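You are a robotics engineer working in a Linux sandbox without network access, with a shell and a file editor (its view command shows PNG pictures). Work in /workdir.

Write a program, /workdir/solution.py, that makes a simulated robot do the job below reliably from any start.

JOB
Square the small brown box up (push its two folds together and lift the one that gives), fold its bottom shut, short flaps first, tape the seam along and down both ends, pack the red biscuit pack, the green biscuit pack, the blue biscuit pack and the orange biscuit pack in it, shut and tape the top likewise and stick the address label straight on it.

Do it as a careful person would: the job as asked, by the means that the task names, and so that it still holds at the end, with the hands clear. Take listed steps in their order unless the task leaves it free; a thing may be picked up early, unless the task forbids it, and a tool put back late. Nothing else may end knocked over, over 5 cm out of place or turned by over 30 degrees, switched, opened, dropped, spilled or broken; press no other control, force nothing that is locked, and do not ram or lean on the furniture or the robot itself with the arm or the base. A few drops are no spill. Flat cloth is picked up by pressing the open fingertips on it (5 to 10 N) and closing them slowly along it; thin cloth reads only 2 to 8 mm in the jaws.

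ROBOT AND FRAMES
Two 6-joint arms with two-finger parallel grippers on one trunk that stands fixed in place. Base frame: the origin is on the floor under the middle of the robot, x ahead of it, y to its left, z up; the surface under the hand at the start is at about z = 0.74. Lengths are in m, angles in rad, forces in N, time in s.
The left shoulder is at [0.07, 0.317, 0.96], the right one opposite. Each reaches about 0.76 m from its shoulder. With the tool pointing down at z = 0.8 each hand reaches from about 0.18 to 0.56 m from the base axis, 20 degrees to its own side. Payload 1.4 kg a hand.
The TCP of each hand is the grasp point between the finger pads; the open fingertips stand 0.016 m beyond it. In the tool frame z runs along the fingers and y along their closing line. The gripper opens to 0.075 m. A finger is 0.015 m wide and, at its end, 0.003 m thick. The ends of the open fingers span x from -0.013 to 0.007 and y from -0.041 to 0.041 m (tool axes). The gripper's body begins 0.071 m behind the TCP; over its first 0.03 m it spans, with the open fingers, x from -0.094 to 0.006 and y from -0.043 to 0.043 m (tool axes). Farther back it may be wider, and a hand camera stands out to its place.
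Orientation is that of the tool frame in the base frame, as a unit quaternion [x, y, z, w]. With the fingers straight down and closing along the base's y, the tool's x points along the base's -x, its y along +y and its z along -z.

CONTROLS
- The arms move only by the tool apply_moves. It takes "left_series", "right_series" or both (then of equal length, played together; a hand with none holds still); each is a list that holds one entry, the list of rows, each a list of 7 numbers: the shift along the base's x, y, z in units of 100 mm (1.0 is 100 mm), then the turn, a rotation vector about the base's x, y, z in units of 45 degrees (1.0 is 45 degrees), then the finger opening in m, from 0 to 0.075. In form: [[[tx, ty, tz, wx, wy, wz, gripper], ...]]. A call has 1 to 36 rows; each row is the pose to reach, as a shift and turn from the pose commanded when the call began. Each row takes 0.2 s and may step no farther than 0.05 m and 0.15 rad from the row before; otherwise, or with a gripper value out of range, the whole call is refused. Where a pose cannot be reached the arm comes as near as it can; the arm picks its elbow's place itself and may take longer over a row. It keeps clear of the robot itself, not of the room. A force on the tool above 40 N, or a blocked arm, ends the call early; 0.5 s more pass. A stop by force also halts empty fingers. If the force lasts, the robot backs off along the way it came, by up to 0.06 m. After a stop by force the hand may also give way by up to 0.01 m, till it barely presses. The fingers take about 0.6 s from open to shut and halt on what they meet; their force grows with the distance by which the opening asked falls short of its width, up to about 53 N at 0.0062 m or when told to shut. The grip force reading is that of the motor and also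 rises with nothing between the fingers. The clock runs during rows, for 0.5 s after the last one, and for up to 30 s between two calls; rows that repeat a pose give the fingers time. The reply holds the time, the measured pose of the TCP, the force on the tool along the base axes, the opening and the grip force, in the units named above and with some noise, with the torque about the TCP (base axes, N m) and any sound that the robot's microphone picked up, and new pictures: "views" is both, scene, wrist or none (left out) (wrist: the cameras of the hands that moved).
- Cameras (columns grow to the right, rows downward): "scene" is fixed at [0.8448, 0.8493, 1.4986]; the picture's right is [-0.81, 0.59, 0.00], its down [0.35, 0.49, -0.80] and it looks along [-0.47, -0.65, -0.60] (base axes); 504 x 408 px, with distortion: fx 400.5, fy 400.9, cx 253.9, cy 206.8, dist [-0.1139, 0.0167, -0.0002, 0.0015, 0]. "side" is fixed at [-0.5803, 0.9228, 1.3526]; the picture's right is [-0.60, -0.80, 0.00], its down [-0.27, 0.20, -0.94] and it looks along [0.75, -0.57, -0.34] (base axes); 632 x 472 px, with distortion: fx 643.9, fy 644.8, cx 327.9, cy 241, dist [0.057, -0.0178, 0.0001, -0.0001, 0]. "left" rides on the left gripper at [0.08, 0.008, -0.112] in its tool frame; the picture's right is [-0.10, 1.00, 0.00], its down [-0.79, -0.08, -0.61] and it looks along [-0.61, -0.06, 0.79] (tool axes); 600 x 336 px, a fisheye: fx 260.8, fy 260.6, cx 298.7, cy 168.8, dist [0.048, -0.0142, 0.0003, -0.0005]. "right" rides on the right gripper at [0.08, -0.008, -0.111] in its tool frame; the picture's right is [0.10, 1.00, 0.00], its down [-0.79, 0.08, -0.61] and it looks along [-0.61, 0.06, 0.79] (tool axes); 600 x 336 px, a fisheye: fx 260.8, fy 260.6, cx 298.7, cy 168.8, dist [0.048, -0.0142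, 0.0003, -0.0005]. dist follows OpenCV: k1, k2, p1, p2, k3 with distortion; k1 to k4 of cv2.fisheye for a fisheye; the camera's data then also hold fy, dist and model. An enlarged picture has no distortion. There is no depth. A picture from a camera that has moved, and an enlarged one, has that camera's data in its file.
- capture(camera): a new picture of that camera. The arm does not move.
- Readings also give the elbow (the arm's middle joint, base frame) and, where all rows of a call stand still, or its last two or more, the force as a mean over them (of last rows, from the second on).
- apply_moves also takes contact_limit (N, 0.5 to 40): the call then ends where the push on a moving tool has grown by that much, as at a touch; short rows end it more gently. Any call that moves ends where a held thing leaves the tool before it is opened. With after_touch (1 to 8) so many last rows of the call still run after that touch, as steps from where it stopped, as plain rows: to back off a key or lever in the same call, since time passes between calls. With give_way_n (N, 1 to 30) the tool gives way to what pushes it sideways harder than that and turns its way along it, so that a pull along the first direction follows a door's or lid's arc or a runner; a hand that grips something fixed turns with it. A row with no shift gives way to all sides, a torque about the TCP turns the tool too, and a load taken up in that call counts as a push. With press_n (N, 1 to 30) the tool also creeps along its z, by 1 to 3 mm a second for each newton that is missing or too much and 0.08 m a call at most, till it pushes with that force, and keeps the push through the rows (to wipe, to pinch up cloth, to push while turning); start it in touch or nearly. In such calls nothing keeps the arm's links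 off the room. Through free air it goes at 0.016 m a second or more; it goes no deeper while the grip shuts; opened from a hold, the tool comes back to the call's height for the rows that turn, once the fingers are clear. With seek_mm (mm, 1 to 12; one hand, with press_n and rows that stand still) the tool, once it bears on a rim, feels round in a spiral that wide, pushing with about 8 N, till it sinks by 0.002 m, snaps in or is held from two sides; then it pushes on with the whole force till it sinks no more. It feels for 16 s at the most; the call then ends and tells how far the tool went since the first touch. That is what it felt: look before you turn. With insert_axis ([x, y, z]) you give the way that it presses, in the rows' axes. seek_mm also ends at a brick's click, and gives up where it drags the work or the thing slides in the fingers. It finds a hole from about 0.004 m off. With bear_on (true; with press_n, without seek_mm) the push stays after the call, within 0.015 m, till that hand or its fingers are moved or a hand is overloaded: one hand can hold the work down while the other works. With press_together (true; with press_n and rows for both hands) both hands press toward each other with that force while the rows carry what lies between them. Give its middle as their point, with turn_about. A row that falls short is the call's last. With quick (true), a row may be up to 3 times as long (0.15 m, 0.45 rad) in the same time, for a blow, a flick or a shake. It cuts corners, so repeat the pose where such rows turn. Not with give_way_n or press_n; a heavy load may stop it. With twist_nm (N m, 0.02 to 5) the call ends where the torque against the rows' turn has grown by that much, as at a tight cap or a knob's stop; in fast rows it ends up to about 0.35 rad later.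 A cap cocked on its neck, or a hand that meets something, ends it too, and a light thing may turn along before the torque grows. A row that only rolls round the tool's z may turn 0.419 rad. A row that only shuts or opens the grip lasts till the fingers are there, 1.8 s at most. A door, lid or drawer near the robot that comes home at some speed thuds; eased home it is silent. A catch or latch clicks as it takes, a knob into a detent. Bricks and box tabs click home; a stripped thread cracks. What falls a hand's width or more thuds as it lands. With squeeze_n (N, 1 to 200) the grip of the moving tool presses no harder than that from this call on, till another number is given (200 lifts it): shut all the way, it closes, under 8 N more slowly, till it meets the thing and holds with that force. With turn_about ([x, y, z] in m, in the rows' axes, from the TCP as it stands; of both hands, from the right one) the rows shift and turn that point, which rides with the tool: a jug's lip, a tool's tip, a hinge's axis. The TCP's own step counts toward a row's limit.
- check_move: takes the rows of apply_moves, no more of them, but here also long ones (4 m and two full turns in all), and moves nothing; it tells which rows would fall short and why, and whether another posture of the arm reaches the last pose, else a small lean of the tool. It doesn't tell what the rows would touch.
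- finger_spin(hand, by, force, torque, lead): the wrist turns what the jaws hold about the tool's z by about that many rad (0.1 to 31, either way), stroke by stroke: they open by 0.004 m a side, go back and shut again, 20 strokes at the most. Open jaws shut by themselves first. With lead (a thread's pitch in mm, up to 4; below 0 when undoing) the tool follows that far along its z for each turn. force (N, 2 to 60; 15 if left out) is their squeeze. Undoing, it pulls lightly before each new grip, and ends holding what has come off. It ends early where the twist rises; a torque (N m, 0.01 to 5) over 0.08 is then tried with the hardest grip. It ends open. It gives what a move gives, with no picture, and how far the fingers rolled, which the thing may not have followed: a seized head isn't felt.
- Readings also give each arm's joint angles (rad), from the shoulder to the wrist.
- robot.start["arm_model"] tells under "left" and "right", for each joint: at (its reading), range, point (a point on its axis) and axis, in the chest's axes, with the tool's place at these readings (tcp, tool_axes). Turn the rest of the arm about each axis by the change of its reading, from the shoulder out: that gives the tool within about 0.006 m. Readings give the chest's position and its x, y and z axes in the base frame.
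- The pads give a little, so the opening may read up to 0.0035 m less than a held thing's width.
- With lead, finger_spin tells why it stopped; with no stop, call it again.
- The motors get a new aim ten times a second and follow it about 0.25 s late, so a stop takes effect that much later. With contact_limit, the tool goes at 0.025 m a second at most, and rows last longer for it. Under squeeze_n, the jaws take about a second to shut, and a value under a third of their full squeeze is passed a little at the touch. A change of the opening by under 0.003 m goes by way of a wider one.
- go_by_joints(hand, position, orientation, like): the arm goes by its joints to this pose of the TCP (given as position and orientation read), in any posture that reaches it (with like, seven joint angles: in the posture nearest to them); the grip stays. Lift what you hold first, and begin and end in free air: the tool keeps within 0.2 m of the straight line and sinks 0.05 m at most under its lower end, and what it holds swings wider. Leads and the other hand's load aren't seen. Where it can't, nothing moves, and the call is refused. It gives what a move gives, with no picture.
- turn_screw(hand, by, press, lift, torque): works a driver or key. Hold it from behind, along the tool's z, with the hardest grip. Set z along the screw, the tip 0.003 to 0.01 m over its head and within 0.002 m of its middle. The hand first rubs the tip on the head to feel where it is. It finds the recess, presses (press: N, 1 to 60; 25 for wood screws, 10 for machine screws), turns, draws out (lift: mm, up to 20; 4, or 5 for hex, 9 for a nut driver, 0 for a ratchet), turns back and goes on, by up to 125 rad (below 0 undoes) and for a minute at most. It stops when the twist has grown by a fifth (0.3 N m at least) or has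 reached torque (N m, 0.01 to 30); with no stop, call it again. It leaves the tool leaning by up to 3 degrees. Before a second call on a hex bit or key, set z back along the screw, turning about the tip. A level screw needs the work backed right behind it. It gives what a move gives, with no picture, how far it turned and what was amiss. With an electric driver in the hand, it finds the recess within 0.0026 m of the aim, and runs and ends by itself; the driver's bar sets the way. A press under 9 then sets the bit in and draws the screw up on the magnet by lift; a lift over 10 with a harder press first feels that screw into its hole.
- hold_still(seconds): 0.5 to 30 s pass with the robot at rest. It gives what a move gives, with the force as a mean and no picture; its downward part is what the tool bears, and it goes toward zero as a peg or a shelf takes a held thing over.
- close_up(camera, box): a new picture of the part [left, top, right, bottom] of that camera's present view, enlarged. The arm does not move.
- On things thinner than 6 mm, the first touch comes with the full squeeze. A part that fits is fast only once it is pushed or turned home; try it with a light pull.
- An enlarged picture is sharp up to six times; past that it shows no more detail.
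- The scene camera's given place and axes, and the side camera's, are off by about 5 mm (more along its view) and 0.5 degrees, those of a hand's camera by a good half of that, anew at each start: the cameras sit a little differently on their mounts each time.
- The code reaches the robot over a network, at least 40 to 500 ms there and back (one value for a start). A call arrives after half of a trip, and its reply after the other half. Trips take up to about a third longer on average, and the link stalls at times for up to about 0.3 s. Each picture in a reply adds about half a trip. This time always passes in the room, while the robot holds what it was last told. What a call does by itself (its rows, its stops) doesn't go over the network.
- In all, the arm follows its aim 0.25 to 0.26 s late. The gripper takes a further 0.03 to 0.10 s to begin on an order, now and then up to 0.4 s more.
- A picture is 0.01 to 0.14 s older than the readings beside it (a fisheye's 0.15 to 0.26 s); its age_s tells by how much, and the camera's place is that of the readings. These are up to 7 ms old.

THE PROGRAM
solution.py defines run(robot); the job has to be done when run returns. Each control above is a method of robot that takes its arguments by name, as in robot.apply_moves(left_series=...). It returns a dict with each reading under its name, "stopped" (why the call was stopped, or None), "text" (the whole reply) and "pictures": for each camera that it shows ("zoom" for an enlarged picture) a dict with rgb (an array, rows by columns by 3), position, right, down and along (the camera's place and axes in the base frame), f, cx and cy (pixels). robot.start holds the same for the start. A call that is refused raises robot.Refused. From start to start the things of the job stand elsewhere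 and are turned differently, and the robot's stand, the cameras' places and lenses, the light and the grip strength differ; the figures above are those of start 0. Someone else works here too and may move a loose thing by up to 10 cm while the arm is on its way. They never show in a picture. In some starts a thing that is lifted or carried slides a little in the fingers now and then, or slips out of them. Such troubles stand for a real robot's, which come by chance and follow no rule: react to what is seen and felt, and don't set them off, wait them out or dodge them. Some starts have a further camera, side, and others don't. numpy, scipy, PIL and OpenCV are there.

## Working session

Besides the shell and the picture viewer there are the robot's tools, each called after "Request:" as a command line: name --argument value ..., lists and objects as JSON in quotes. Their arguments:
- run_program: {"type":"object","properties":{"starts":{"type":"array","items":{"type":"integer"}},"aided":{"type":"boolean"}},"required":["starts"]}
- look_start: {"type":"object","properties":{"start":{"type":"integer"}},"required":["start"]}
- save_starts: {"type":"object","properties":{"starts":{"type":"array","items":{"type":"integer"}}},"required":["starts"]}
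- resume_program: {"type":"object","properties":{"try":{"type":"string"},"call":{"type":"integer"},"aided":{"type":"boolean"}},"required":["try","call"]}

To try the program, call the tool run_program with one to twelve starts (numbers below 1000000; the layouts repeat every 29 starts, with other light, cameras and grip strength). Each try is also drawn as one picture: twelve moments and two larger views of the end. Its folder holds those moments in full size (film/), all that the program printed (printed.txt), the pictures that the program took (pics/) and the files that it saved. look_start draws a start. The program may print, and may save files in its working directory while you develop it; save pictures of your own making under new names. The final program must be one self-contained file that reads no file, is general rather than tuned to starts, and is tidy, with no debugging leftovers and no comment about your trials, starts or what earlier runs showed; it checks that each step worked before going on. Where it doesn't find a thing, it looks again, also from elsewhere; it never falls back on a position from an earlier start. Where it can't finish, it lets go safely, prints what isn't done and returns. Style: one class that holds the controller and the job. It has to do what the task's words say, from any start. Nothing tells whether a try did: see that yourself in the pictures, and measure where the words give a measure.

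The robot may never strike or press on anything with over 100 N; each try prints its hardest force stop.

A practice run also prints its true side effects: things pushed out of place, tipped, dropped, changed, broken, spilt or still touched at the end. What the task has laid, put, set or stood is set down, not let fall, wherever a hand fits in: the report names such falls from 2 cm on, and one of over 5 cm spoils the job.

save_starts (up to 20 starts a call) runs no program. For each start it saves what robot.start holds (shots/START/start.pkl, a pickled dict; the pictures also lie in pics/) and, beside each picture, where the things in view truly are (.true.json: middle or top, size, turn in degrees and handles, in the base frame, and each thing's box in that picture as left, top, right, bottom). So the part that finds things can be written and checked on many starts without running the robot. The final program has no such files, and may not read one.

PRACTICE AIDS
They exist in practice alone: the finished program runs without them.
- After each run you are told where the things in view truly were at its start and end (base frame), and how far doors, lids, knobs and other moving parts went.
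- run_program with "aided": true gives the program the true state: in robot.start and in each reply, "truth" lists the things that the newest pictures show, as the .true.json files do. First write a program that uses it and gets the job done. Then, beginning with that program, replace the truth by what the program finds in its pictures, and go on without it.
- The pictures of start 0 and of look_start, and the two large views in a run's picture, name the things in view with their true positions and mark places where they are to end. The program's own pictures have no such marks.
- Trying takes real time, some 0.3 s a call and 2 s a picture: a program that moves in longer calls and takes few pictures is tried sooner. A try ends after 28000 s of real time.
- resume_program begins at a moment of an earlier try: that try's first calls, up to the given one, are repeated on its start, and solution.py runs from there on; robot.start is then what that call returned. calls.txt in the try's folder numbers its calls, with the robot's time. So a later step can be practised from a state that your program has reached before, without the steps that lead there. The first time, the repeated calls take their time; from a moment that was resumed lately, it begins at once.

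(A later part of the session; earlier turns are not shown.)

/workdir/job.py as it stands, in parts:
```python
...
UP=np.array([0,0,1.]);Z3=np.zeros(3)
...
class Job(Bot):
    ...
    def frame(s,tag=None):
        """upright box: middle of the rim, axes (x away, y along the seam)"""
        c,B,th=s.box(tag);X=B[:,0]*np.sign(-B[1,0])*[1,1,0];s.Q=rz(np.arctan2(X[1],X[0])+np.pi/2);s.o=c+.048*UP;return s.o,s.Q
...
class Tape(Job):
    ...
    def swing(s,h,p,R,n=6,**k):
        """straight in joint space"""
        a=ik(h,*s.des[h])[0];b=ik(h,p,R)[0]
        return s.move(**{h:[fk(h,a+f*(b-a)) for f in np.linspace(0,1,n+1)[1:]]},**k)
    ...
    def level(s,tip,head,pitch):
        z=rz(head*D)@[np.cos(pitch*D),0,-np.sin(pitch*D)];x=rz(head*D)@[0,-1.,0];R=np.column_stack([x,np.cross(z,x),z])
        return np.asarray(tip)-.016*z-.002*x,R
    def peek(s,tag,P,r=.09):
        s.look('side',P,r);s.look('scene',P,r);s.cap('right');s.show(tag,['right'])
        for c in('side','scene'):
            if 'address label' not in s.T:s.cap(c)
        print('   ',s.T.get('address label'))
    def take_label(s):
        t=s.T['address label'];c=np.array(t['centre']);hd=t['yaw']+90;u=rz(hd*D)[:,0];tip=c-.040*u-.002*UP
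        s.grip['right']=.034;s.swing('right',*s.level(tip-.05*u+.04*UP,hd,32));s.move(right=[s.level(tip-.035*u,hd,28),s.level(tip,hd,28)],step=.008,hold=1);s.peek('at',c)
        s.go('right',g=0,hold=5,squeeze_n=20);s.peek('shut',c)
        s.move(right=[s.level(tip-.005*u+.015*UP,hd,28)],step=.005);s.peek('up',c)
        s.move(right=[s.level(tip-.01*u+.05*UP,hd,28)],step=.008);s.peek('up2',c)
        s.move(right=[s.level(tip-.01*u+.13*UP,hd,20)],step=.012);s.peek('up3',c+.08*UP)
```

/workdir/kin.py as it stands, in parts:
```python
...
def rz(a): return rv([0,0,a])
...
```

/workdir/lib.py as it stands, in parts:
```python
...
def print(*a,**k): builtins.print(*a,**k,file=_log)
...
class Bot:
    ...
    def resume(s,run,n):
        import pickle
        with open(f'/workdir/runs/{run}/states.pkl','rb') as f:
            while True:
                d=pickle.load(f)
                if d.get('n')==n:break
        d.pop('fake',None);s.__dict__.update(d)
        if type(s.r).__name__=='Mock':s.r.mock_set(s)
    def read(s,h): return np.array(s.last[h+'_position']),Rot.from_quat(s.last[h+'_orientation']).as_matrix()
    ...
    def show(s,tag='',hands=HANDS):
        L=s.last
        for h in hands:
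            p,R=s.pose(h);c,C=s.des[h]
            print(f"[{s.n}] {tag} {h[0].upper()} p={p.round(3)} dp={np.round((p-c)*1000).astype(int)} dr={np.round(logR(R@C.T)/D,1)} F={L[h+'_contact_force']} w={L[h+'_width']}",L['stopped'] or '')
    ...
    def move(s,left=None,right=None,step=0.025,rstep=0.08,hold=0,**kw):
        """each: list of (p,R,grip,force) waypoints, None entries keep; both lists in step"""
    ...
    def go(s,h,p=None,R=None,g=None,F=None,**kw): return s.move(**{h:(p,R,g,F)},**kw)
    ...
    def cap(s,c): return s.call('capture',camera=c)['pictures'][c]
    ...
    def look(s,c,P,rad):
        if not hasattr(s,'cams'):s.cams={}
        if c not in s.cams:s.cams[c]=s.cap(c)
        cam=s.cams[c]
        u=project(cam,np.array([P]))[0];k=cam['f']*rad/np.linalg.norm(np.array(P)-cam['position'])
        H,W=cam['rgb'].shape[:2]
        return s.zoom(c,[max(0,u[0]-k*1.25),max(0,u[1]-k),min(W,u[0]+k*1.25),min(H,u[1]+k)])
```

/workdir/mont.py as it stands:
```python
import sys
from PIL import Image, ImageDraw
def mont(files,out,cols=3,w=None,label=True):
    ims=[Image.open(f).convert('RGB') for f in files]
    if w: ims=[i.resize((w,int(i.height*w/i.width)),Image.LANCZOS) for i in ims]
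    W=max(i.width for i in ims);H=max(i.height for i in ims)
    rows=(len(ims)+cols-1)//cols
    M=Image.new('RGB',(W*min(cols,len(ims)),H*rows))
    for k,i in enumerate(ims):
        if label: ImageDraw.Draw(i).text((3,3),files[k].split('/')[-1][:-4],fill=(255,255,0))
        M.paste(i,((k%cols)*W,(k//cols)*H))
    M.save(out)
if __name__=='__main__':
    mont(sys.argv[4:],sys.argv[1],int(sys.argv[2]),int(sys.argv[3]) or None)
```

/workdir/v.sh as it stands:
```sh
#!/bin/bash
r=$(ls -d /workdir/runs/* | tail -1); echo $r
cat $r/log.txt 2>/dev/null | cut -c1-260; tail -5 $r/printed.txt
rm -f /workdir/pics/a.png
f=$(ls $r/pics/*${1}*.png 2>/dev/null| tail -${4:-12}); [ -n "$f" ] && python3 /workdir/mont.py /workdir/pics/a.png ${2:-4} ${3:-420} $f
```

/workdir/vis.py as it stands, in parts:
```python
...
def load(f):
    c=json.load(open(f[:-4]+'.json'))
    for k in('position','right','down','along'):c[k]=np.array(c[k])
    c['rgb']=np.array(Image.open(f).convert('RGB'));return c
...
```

View /workdir/pics/a.png

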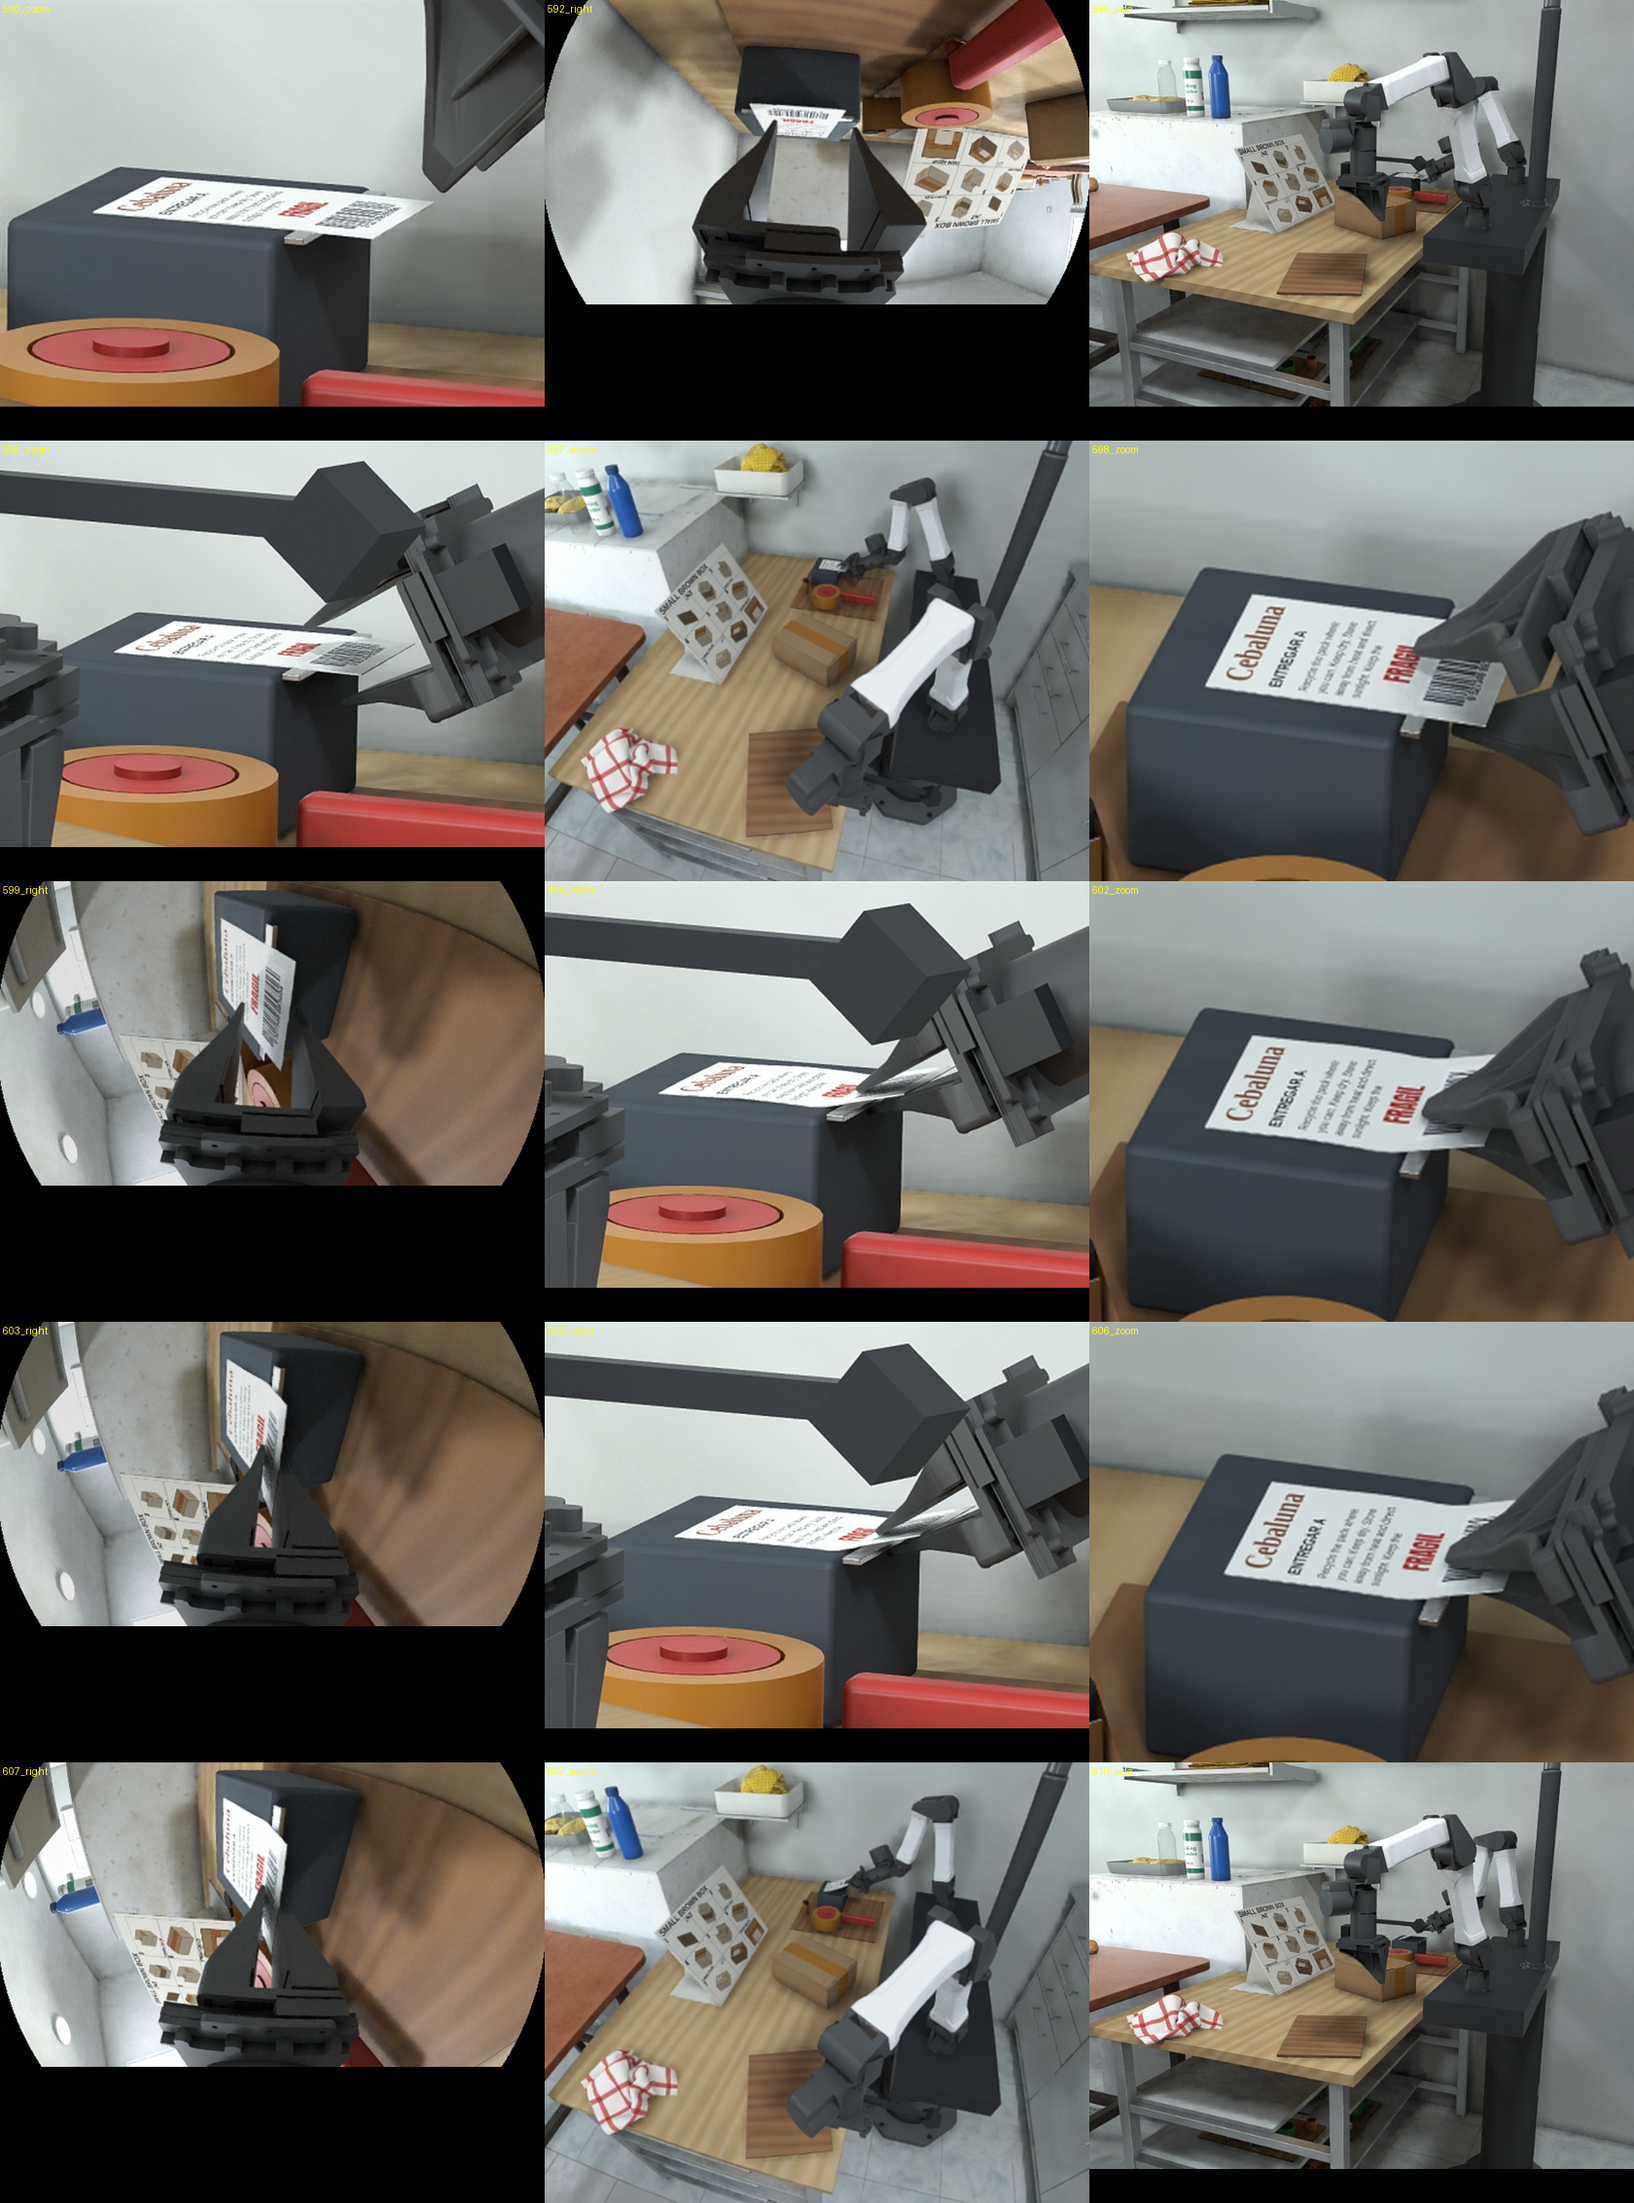

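```bash
cd /workdir
python3 - <<'E'
t=open('job.py').read()
i=t.index('    def peek(s')
t=t[:i]+'''    def peek(s,tag,P,r=.09):
        s.look('side',P,r);s.show(tag,['right'])
        for c in('side','scene'):
            if 'address label' not in s.T:s.cap(c)
        t=s.T.get('address label',{});print('   ',[t.get(k) for k in('centre','yaw','tilt','foot_top_z')])
    def take_label(s):
        c=np.array([.5,-.435,.823]);hd=0;u=rz(hd*D)[:,0];tip=c-.053*u-.002*UP
        s.move(right=[s.level(tip-.01*u,hd,28),s.level(tip,hd,28)],step=.008,hold=1);s.peek('at',c)
        s.go('right',g=0,hold=5,squeeze_n=20);s.peek('shut',c)
        s.move(right=[s.level(tip+.015*UP,hd,28)],step=.005);s.peek('up',c)
        s.move(right=[s.level(tip+.005*u+.05*UP,hd,28)],step=.008);s.peek('up2',c)
        s.move(right=[s.level(tip+.015*u+.09*UP,hd,28)],step=.008);s.peek('up3',c+.04*UP)
        s.move(right=[s.level(tip+.015*u+.15*UP,hd,15)],step=.012);s.peek('up4',c+.10*UP)
        o,Q=s.frame('label');hd=np.arctan2(Q[1,0],Q[0,0])/D-90;u=-Q[:,1];tip=o+.0035*UP-.028*Q[:,0]-.045*u
        s.swing('right',*s.level(tip+.1*UP,hd,25));s.peek('over',o+.05*UP,.12);s.cap('right')
'''
open('job.py','w').write(t)
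E
cat > solution.py <<'E'
import sys,os
sys.path.insert(0,'/workdir')
from job import *
def run(robot):
    s=Tape(robot,3);s.resume('053_start3',528)
    s.take_label()
E
python3 mock.py 3
```

```text
mock ok, time 15
```

Request:
resume_program --try "053_start3" --call 528 --aided true

```text
start 3: the program ran to its end; ended at 776 s after 17 calls; force stops 0; side effects: order label is still touched; picture: runs/054_start3/film.png
truly, at the start (base frame, m): small brown box middle [0.419, 0.136, 0.742], turned -91.0 degrees; red biscuit pack middle [0.389, 0.399, 0.767], turned 106.0 degrees; small brown box inside top [0.376, 0.136, 0.818], turned -91.0 degrees; green biscuit pack middle [0.478, 0.433, 0.767], turned 109.0 degrees; blue biscuit pack middle [0.338, 0.533, 0.767], turned 112.0 degrees; orange biscuit pack middle [0.427, 0.567, 0.767], turned 115.0 degrees; address label middle [0.5, -0.435, 0.823], turned -90.0 degrees; small brown box back bottom flap middle [0.331, -0.014, 0.751], turned to 0.0 degrees (shut 90.0, open 0.0); small brown box front bottom flap middle [0.332, 0.136, 0.742], turned to 0.1 degrees (shut 90.0, open 0.0); small brown box left bottom flap middle [0.336, 0.171, 0.748], turned to 0.0 degrees (shut 90.0, open 0.0); small brown box back wall middle [0.417, -0.014, 0.751], turned to 178.0 degrees (shut 90.0, open 0.0); small brown box left wall middle [0.419, 0.171, 0.748], turned to 2.0 degrees (shut 90.0, open 0.0); small brown box back top flap middle [0.504, -0.015, 0.751], turned to 0.0 degrees (shut 90.0, open 0.0); small brown box front top flap middle [0.505, 0.135, 0.742], turned to 0.1 degrees (shut 90.0, open 0.0); small brown box left top flap middle [0.501, 0.17, 0.748], turned to 0.0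 degrees (shut 90.0, open 0.0); pack board middle [0.408, 0.483, 0.744], turned 21.0 degrees
truly, at the end (base frame, m): small brown box middle [0.483, 0.124, 0.79], turned -23.0 degrees; address label middle [0.426, 0.037, 0.912], turned -112.0 degrees; small brown box left top flap middle [0.384, 0.082, 0.834], turned to 90.0 degrees (shut 90.0, open 0.0); small brown box back top flap middle [0.435, 0.018, 0.838], turned to 89.9 degrees (shut 90.0, open 0.0); small brown box front top flap middle [0.468, 0.089, 0.838], turned to 90.3 degrees (shut 90.0, open 0.0); small brown box left wall middle [0.349, 0.097, 0.79], turned to 91.0 degrees (shut 90.0, open 0.0); small brown box back wall middle [0.421, -0.017, 0.79], turned to 89.0 degrees (shut 90.0, open 0.0); small brown box left bottom flap middle [0.384, 0.082, 0.745], turned to 89.7 degrees (shut 90.0, open 0.0); small brown box right wall middle [0.555, 0.01, 0.79], turned to 91.0 degrees (shut 90.0, open 0.0); pack board middle [0.408, 0.483, 0.744], turned 21.0 degrees; red tape gun middle [0.455, -0.275, 0.777], turned -1.0 degrees; box leaflet middle [0.805, 0.03, 0.873], turned -90.0 degrees
truly, parts that move: small brown box back bottom flap turns from 90 (shut) to 0 (open) degrees: 0 at the start, 0 to 90 on the way, 90 at the end; small brown box front bottom flap turns from 90 (shut) to 0 (open) degrees: 0.1 at the start, 0.1 to 0.1 on the way, 0.1 at the end; small brown box left bottom flap turns from 90 (shut) to 0 (open) degrees: 0 at the start, 0 to 89.7 on the way, 89.7 at the end; small brown box back wall turns from 90 (shut) to 0 (open) degrees: 178 at the start, 89 to 178 on the way, 89 at the end; small brown box left wall turns from 90 (shut) to 0 (open) degrees: 2 at the start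, 2 to 91 on the way, 91 at the end; small brown box back top flap turns from 90 (shut) to 0 (open) degrees: 0 at the start, 0 to 89.9 on the way, 89.9 at the end; small brown box front top flap turns from 90 (shut) to 0 (open) degrees: 0.1 at the start, 0.1 to 90.3 on the way, 90.3 at the end; small brown box left top flap turns from 90 (shut) to 0 (open) degrees: 0 at the start, 0 to 90 on the way, 90 at the end
```

```bash
cd /workdir; ./v.sh '' 4 400 8
```

```text
/workdir/runs/054_start3
[531] at R p=[ 0.433 -0.435  0.828] dp=[ 0 -2 -1] dr=[ 0.1  0.2 -0.9] F=[-3.9, -1.4, 3.4] w=0.0338 
    [[0.5, -0.435, 0.823], -90.0, 0, [0.822, 0.824]]
[533] shut R p=[ 0.441 -0.438  0.841] dp=[ 8 -5 12] dr=[-1.5 -2.8 -0.6] F=[-3.5, 0.1, 4.1] w=0.0004 
    [[0.506, -0.437, 0.831], -90.0, 0, [0.823, 0.84]]
[535] up R p=[ 0.434 -0.434  0.847] dp=[ 2 -1  3] dr=[-0.1 -0.7 -1. ] F=[3.4, -3.9, -5.8] w=0.0004 
    [[0.498, -0.433, 0.834], -90.0, 5, [0.823, 0.845]]
[537] up2 R p=[ 0.439 -0.436  0.881] dp=[ 1 -3  2] dr=[ 0.1 -0.3 -1. ] F=[-2.0, -0.9, -5.4] w=0.0004 
    [[0.497, -0.434, 0.85], -90.0, 29, [0.823, 0.877]]
[539] up3 R p=[ 0.447 -0.436  0.921] dp=[-1 -3  2] dr=[ 0.  -0.4 -0.9] F=[-0.4, -2.4, -4.3] w=0.0004 
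    [[0.499, -0.433, 0.88], -90.0, 41, [0.844, 0.916]]
[541] up4 R p=[ 0.444 -0.429  0.97 ] dp=[-3  4 -5] dr=[0.6 0.7 0.3] F=[6.1, -0.1, -0.9] w=0.0004 
    [[0.505, -0.424, 0.942], -88.0, 30, [0.915, 0.969]]
[542] label: c=[0.452 0.054 0.79 ] X=[ 0.92 -0.39  0.  ] Z=[ 0.  0. -1.] th=91.0 
[544] over R p=[0.385 0.056 0.95 ] dp=[-2  3  2] dr=[0.6 0.3 0.3] F=[-2.0, -14.3, -1.4] w=0.0004 
    [[0.427, 0.039, 0.912], -112.0, 38, [0.878, 0.945]]
```

View /workdir/pics/a.png

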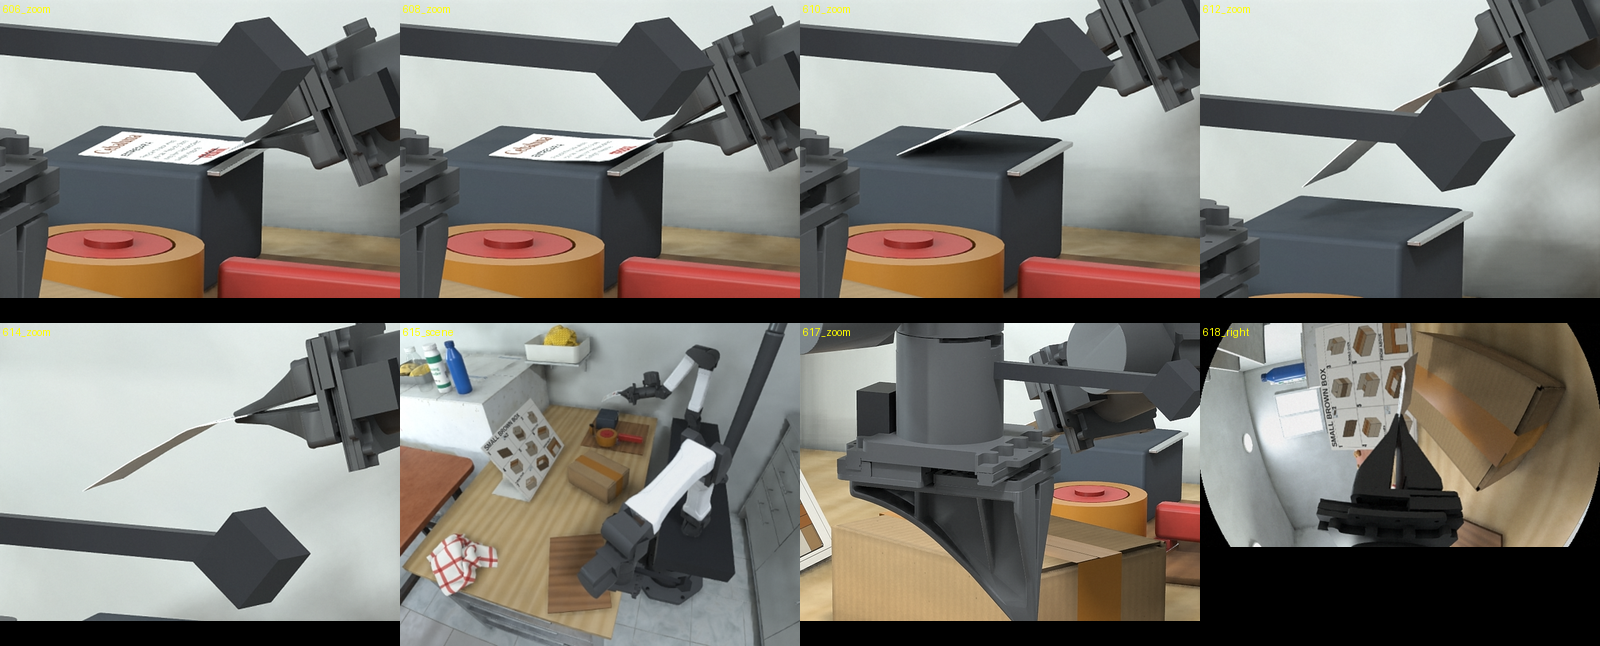

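```bash
cd /workdir; cat >> job.py <<'E'
    def peek2(s,tag):
        s.look('scene',s.o,.12);s.show(tag,['right'])
        for c in('side','right'):
            if 'address label' not in s.T:s.cap(c)
        t=s.T.get('address label')
        if t:print('   ',(s.Q.T@(t['centre']-s.o)*1000).round(),t['yaw']+180-np.arctan2(s.Q[1,0],s.Q[0,0])/D,[t.get(k) for k in('tilt','foot_top_z')])
    def lay(s):
        o,Q=s.frame('label');hd=np.arctan2(Q[1,0],Q[0,0])/D-90;u=-Q[:,1];E=o+.0035*UP-.028*Q[:,0]+.057*u
        W=lambda a,up=0,back=0,pitch=28:s.level(E+.102*(np.sin(a*D)*UP-np.cos(a*D)*u)+up*UP-back*u,hd,pitch)
        s.move(right=[W(41,.02),W(41)],step=.008);s.peek2('touch')
        s.move(right=[W(30),W(20)],step=.006);s.peek2('20')
        s.move(right=[W(10),W(2)],step=.006);s.peek2('2')
        s.move(right=(*W(2,.005),.01),hold=2);s.peek2('open')
        s.move(right=W(2,.006,.015),step=.004);s.peek2('back')
        s.move(right=W(2,.008,.04),step=.006);s.peek2('back2')
        s.move(right=W(2,.06,.05));s.peek2('off')
E
cat > solution.py <<'E'
import sys,os
sys.path.insert(0,'/workdir')
from job import *
def run(robot):
    s=Tape(robot,3);s.resume('054_start3',545)
    s.lay()
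E
python3 mock.py 3
```

```text
mock ok, time 10
```

Request:
resume_program --try "054_start3" --call 545 --aided true

```text
start 3: the program ran to its end; ended at 789 s after 16 calls; force stops 0; side effects: none; picture: runs/055_start3/film.png
truly, at the start (base frame, m): small brown box middle [0.419, 0.136, 0.742], turned -91.0 degrees; red biscuit pack middle [0.389, 0.399, 0.767], turned 106.0 degrees; small brown box inside top [0.376, 0.136, 0.818], turned -91.0 degrees; green biscuit pack middle [0.478, 0.433, 0.767], turned 109.0 degrees; blue biscuit pack middle [0.338, 0.533, 0.767], turned 112.0 degrees; orange biscuit pack middle [0.427, 0.567, 0.767], turned 115.0 degrees; address label middle [0.5, -0.435, 0.823], turned -90.0 degrees; small brown box back bottom flap middle [0.331, -0.014, 0.751], turned to 0.0 degrees (shut 90.0, open 0.0); small brown box front bottom flap middle [0.332, 0.136, 0.742], turned to 0.1 degrees (shut 90.0, open 0.0); small brown box left bottom flap middle [0.336, 0.171, 0.748], turned to 0.0 degrees (shut 90.0, open 0.0); small brown box back wall middle [0.417, -0.014, 0.751], turned to 178.0 degrees (shut 90.0, open 0.0); small brown box left wall middle [0.419, 0.171, 0.748], turned to 2.0 degrees (shut 90.0, open 0.0); small brown box back top flap middle [0.504, -0.015, 0.751], turned to 0.0 degrees (shut 90.0, open 0.0); small brown box front top flap middle [0.505, 0.135, 0.742], turned to 0.1 degrees (shut 90.0, open 0.0); small brown box left top flap middle [0.501, 0.17, 0.748], turned to 0.0 degrees (shut 90.0, open 0.0); pack board middle [0.408, 0.483, 0.744], turned 21.0 degrees
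truly, at the end (base frame, m): small brown box middle [0.483, 0.124, 0.79], turned -23.0 degrees; address label middle [0.438, 0.028, 0.84], turned -113.0 degrees; small brown box left top flap middle [0.384, 0.081, 0.834], turned to 89.9 degrees (shut 90.0, open 0.0); small brown box left wall middle [0.349, 0.097, 0.79], turned to 91.0 degrees (shut 90.0, open 0.0); small brown box back top flap middle [0.435, 0.018, 0.838], turned to 89.9 degrees (shut 90.0, open 0.0); small brown box front top flap middle [0.468, 0.089, 0.838], turned to 90.2 degrees (shut 90.0, open 0.0); small brown box back wall middle [0.421, -0.017, 0.79], turned to 89.0 degrees (shut 90.0, open 0.0); small brown box right top flap middle [0.52, 0.026, 0.834], turned to 89.9 degrees (shut 90.0, open 0.0); small brown box front bottom flap middle [0.468, 0.089, 0.742], turned to 90.0 degrees (shut 90.0, open 0.0); small brown box right wall middle [0.555, 0.01, 0.79], turned to 91.0 degrees (shut 90.0, open 0.0); pack board middle [0.408, 0.483, 0.744], turned 21.0 degrees; red tape gun middle [0.455, -0.275, 0.777], turned -1.0 degrees
truly, parts that move: small brown box back bottom flap turns from 90 (shut) to 0 (open) degrees: 0 at the start, 0 to 0 on the way, 0 at the end; small brown box front bottom flap turns from 90 (shut) to 0 (open) degrees: 0.1 at the start, 0.1 to 90 on the way, 90 at the end; small brown box left bottom flap turns from 90 (shut) to 0 (open) degrees: 0 at the start, 0 to 89.7 on the way, 89.7 at the end; small brown box back wall turns from 90 (shut) to 0 (open) degrees: 178 at the start, 89 to 178 on the way, 89 at the end; small brown box left wall turns from 90 (shut) to 0 (open) degrees: 2 at the start, 2 to 91 on the way, 91 at the end; small brown box back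 top flap turns from 90 (shut) to 0 (open) degrees: 0 at the start, 0 to 89.9 on the way, 89.9 at the end; small brown box front top flap turns from 90 (shut) to 0 (open) degrees: 0.1 at the start, 0.1 to 90.3 on the way, 90.2 at the end; small brown box left top flap turns from 90 (shut) to 0 (open) degrees: 0 at the start, 0 to 90 on the way, 89.9 at the end
```

```bash
cd /workdir; ./v.sh 'zoom' 4 400 8
```

```text
/workdir/runs/055_start3
[546] label: c=[0.452 0.054 0.79 ] X=[ 0.92 -0.39 -0.  ] Z=[-0.  0. -1.] th=91.0 Bt=90 Ft=90 Lb=90 Lt=90
[549] touch R p=[0.409 0.042 0.909] dp=[-1 -1 -7] dr=[-1.2  0.9  0.5] F=[-0.4, 3.8, 0.8] w=0.0004 
    [-26. -11.  33.] 1.8154180000221771 [35, [0.84, 0.902]]
[551] 20 R p=[0.392 0.05  0.883] dp=[-1  0 -1] dr=[ 0.8 -0.  -0.6] F=[0.9, 1.2, 2.0] w=0.0004 
    [-28.  -1.  20.] -0.18458199997782287 [18, [0.84, 0.877]]
[553] 2 R p=[0.388 0.052 0.863] dp=[ 0 -1 11] dr=[ 0.2 -1.8 -0.5] F=[0.4, 0.8, 4.1] w=0.0004 
    [-29.   1.  11.] -0.18458199997782287 [2, [0.84, 0.858]]
[555] open R p=[0.388 0.052 0.863] dp=[1 0 5] dr=[ 0.2 -2.  -0.4] F=[0.5, 1.8, -2.3] w=0.0104 
    [-29.   2.   8.] 0.8154180000221771 [1, [0.84, 0.852]]
[557] back R p=[0.376 0.057 0.866] dp=[ 3 -1  7] dr=[-0.5 -1.5 -0.3] F=[-0.6, -11.7, 1.0] w=0.0104 
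    [-29.   3.   6.] 0.8154180000221771 [3, [0.84, 0.848]]
[559] back2 R p=[0.352 0.068 0.866] dp=[2 0 6] dr=[-0.1 -1.3 -0.2] F=[-0.8, -14.2, 1.8] w=0.0104 
    [-29.   3.   2.] -0.18458199997782287 [0, [0.84, 0.84]]
[561] off R p=[0.342 0.074 0.912] dp=[ 0  2 -1] dr=[ 0.6 -0.9 -0.2] F=[0.2, 0.2, -3.1] w=0.0104 
    [-29.   3.   2.] -0.18458199997782287 [0, [0.84, 0.84]]
```

View /workdir/pics/a.png

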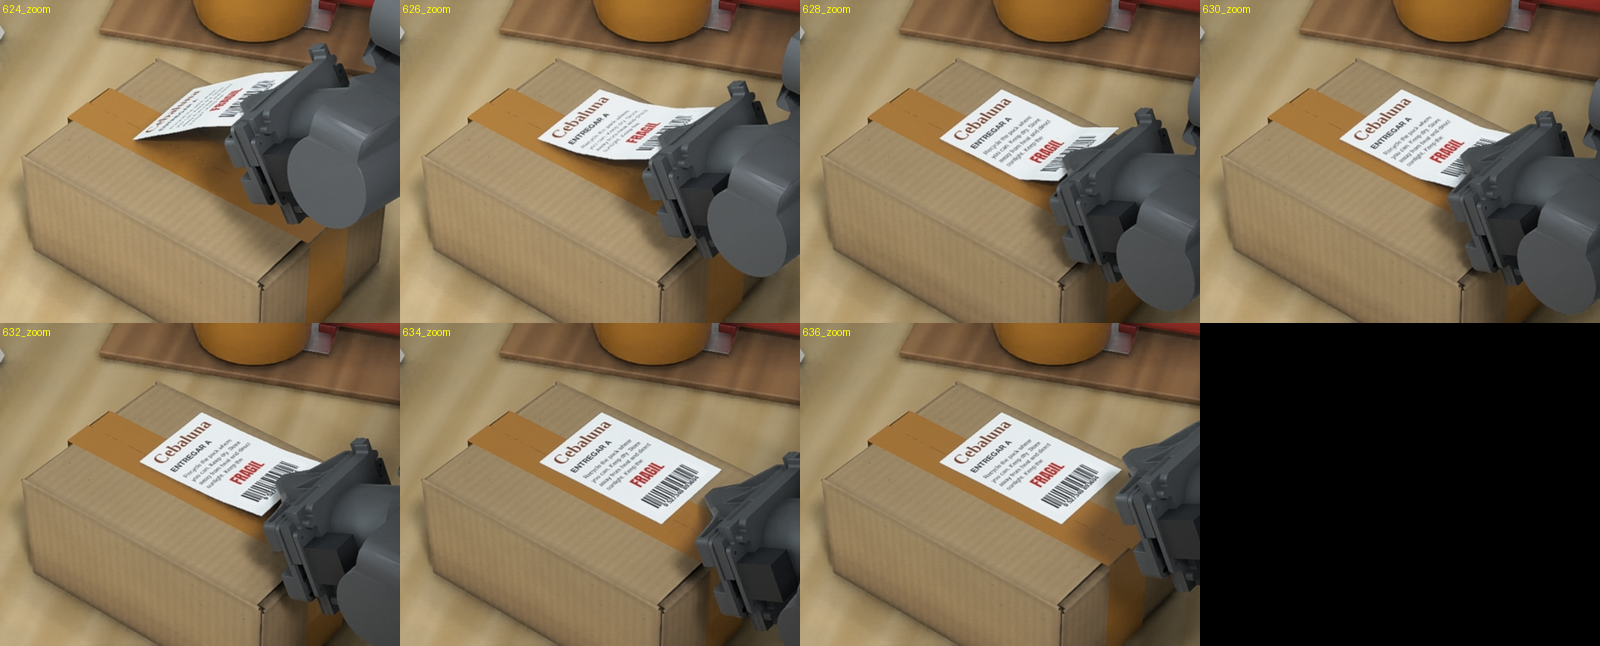

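```bash
cd /workdir
python3 mont.py pics/a.png 4 440 $(for i in 0 1 2 3 4 5 6 7 8 9 10 11; do echo shots/$i/pics/000_scene.png; done); cat cal0.py; python3 - <<'E'
import pickle,numpy as np
for n in range(12):
    s=pickle.load(open(f'/workdir/shots/{n}/start.pkl','rb'));c=s['pictures']['scene']
    print(n,list(s['pictures']),np.round(c['position'],2),np.round(c['along'],2),round(c['f']),c['rgb'].shape,s['chest position'],np.round(s['left_position'],2),np.round(s['right_position'],2),round(s['pictures']['left']['f']),s['pictures']['left']['rgb'].shape)
E
```

```text
from vis import *
import glob,itertools,sys,pickle
from scipy.optimize import least_squares
from scipy.ndimage import map_coordinates
np.set_printoptions(precision=1,suppress=True,linewidth=200)
def rect(c,yaw,L,W,z):
    P=np.array([[L,W,0],[-L,W,0],[-L,-W,0],[L,-W,0]])/2@rz(yaw).T+[c[0],c[1],z]
    return [(P[i],P[(i+1)%4]) for i in range(4)]
def model(T):
    S=[];t=T['small brown box'];yaw=t['yaw']*D
    if 'small brown box back wall' in T:
        v=np.array(T['small brown box back wall']['pivot'])-t['centre'];yaw=np.arctan2(v[1],v[0])
    o=np.array([*t['centre'][:2],0]);z=0.7525
    def seg(a,b): S.append(tuple(o+rz(yaw)@[*p,z] for p in(a,b)))
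    for s in(1,-1):
        seg((0.259,s*.123),(0.043,s*.123));seg((0.037,s*.119),(-0.108,s*.119))
        for k in range(2):seg((0.043,s*.123),(0.043,s*.048));seg((0.038,s*.119),(0.038,s*.048))
    seg((0.26,.123),(0.26,-.123));seg((-.11,.119),(-.11,-.119))
    for n,t in T.items():
        if 'pack' in n or 'board' in n or 'label' in n and 'feeder' not in n: S+=rect(t['centre'],t['yaw']*D,*t['size'][:2],t['foot_top_z'][1])
    P=[];V=[]
    for a,b in S:
        n=max(2,int(np.linalg.norm(b-a)/0.008));P+=[a+(b-a)*f for f in(np.arange(n)+.5)/n];V+=[(b-a)/np.linalg.norm(b-a)]*n
    return np.array(P),np.array(V)
def edges(c):
    I=cv2.GaussianBlur(np.log(c['rgb'].astype(np.float32)+20),(0,0),0.9)
    gx=cv2.Sobel(I,cv2.CV_32F,1,0)/8;gy=cv2.Sobel(I,cv2.CV_32F,0,1)/8
    E=np.array([np.linalg.norm(gx*np.cos(a)+gy*np.sin(a),axis=2) for a in np.arange(8)*np.pi/8])
    E=np.maximum(E-0.6*np.roll(E,4,0),0);E=E/(E+0.04)
    return E
def fit(c,T,mask):
    P,V=model(T);E=edges(c)*mask;H,W=mask.shape;rng=np.random.default_rng(0)
    piv=c['position']+0.14*c['along']
    def tf(x,P):
        R=Rot.from_rotvec(x[:,3:]).as_matrix();return np.einsum('nji,nkj->nki',R,P[None]-piv-x[:,None,:3])+piv
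    u=project(c,P);ok=(u[:,0]>-30)&(u[:,0]<W+30)&(u[:,1]>-30)&(u[:,1]<H+30);P,V=P[ok],V[ok]
    d=project(c,P+1e-3*V)-project(c,P);k=np.round((np.arctan2(d[:,1],d[:,0])+np.pi/2)/(np.pi/8)).astype(int)%8
    mu=np.zeros(6);C=np.diag([.008]*3+[3.5*D]*3)**2
    for it,s in enumerate([5,4,3,3,2,2,1.5,1.5,1,1,1,.7,.7,.7,.7]):
        B=np.array([cv2.GaussianBlur(e,(0,0),s)-0.7*cv2.GaussianBlur(e,(0,0),s*4)*mask for e in E]);x=rng.multivariate_normal(mu,C,1500 if it<3 else 500)
        u=project(c,tf(x,P));sc=map_coordinates(B,[np.broadcast_to(k,u.shape[:2]),u[...,1],u[...,0]],order=1).sum(1)
        e=x[np.argsort(-sc)[:30]];mu=e.mean(0);C=np.cov(e.T)*1.3+0.1*C
    im=c['rgb'].copy()
    for p in project(c,tf(mu[None],P))[0]:cv2.circle(im,tuple(np.round(p).astype(int)),1,(0,255,255),-1)
    return mu,piv,sc.max(),im
if __name__=='__main__':
  data=[];ims=[]
  for run in sys.argv[1:]:
    P=[json.loads(l) for l in open(run+'/poses.jsonl')];T={}
    for p in P:T.update({t['name']:t for t in p['truth']})
    files={h:[f for f in sorted(glob.glob(run+f'/pics/*_{h}.png')) if '000_' not in f] for h in SIDE}
    masks={h:cv2.erode((np.max([load(f)['rgb'][...,0] for f in files[h]],0)>120).astype(np.uint8),np.ones((7,7))).astype(np.float32) for h in SIDE}
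    for p in P:
        c=load(files[p['h']].pop(0));x,piv,e,im=fit(c,T,masks[p['h']]);ims.append(cv2.resize(im,(400,224)))
        R=Rot.from_quat(p['o']).as_matrix();t=np.array(p['p']);dt=x[:3]+(rv(x[3:])-np.eye(3))@(t-piv)
        q=np.delete(p['q'],2);H=rz(-SIDE[p['h']]*q[0])
        print(p['h'][0],round(e),'dTCP(arm)',H.T@dt*1000,'rot arm',H.T@x[3:]/D,'rot tool',R.T@x[3:]/D,'q',(q/D).round().astype(int))
        data.append((run,p['h'],q,dt,x[3:],e))
  pickle.dump(data,open('cal0.pkl','wb'))
  Image.fromarray(np.vstack([np.hstack(ims[i:i+4]) for i in range(0,16,4)])).save('pics/a.png')
0 ['scene', 'right', 'left', 'side'] [0.84 0.85 1.5 ] [-0.47 -0.65 -0.6 ] 400 (408, 504, 3) [0.0001, 0.0, 0.96] [0.2  0.62 0.96] [0.27 0.03 0.96] 261 (336, 600, 3)
1 ['scene', 'right', 'left', 'side'] [0.96 1.01 1.69] [-0.44 -0.66 -0.61] 493 (408, 504, 3) [0.0001, -0.0, 0.9598] [0.2  0.52 0.96] [ 0.27 -0.02  0.96] 261 (336, 600, 3)
2 ['scene', 'right', 'left', 'side'] [0.09 0.88 1.92] [ 0.32 -0.57 -0.76] 449 (408, 504, 3) [-0.0001, 0.0, 0.9598] [0.18 0.52 0.96] [0.27 0.02 0.96] 261 (336, 600, 3)
3 ['scene', 'right', 'left', 'side'] [0.22 0.85 1.55] [ 0.18 -0.68 -0.71] 317 (408, 504, 3) [-0.0, 0.0001, 0.9599] [0.16 0.54 1.03] [0.27 0.05 0.96] 261 (336, 600, 3)
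4 ['scene', 'right', 'left', 'side'] [0.26 0.94 1.47] [ 0.24 -0.76 -0.6 ] 380 (408, 504, 3) [0.0001, 0.0, 0.9599] [0.29 0.34 1.02] [0.27 0.   0.96] 261 (336, 600, 3)
5 ['scene', 'right', 'left', 'side'] [0.78 0.55 1.67] [-0.38 -0.46 -0.8 ] 346 (408, 504, 3) [0.0001, 0.0002, 0.96] [0.28 0.28 1.02] [ 0.27 -0.04  0.96] 261 (336, 600, 3)
6 ['scene', 'right', 'left', 'side'] [0.24 0.86 1.58] [ 0.28 -0.64 -0.72] 331 (408, 504, 3) [-0.0, -0.0001, 0.9599] [0.19 0.63 0.96] [0.27 0.04 0.96] 261 (336, 600, 3)
7 ['scene', 'right', 'left', 'side'] [0.25 0.71 1.7 ] [ 0.23 -0.53 -0.81] 318 (408, 504, 3) [-0.0003, -0.0001, 0.96] [0.17 0.54 0.98] [ 0.27 -0.    0.96] 261 (336, 600, 3)
8 ['scene', 'right', 'left', 'side'] [-0.02  0.76  2.05] [ 0.31 -0.47 -0.83] 411 (408, 504, 3) [0.0001, 0.0001, 0.9601] [0.17 0.53 0.98] [ 0.31 -0.36  0.96] 261 (336, 600, 3)
9 ['scene', 'right', 'left', 'side'] [0.31 0.59 1.77] [ 0.19 -0.5  -0.85] 303 (408, 504, 3) [0.0001, -0.0002, 0.9601] [0.2  0.51 0.96] [ 0.3  -0.39  0.96] 261 (336, 600, 3)
10 ['scene', 'right', 'left', 'side'] [0.93 0.22 1.74] [-0.53 -0.19 -0.83] 352 (408, 504, 3) [-0.0, 0.0001, 0.96] [0.32 0.4  0.96] [ 0.27 -0.01  0.96] 261 (336, 600, 3)
11 ['scene', 'right', 'left', 'side'] [1.04 0.37 1.69] [-0.58 -0.34 -0.74] 347 (408, 504, 3) [0.0001, 0.0002, 0.96] [0.21 0.52 0.96] [ 0.27 -0.04  0.97] 261 (336, 600, 3)
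```

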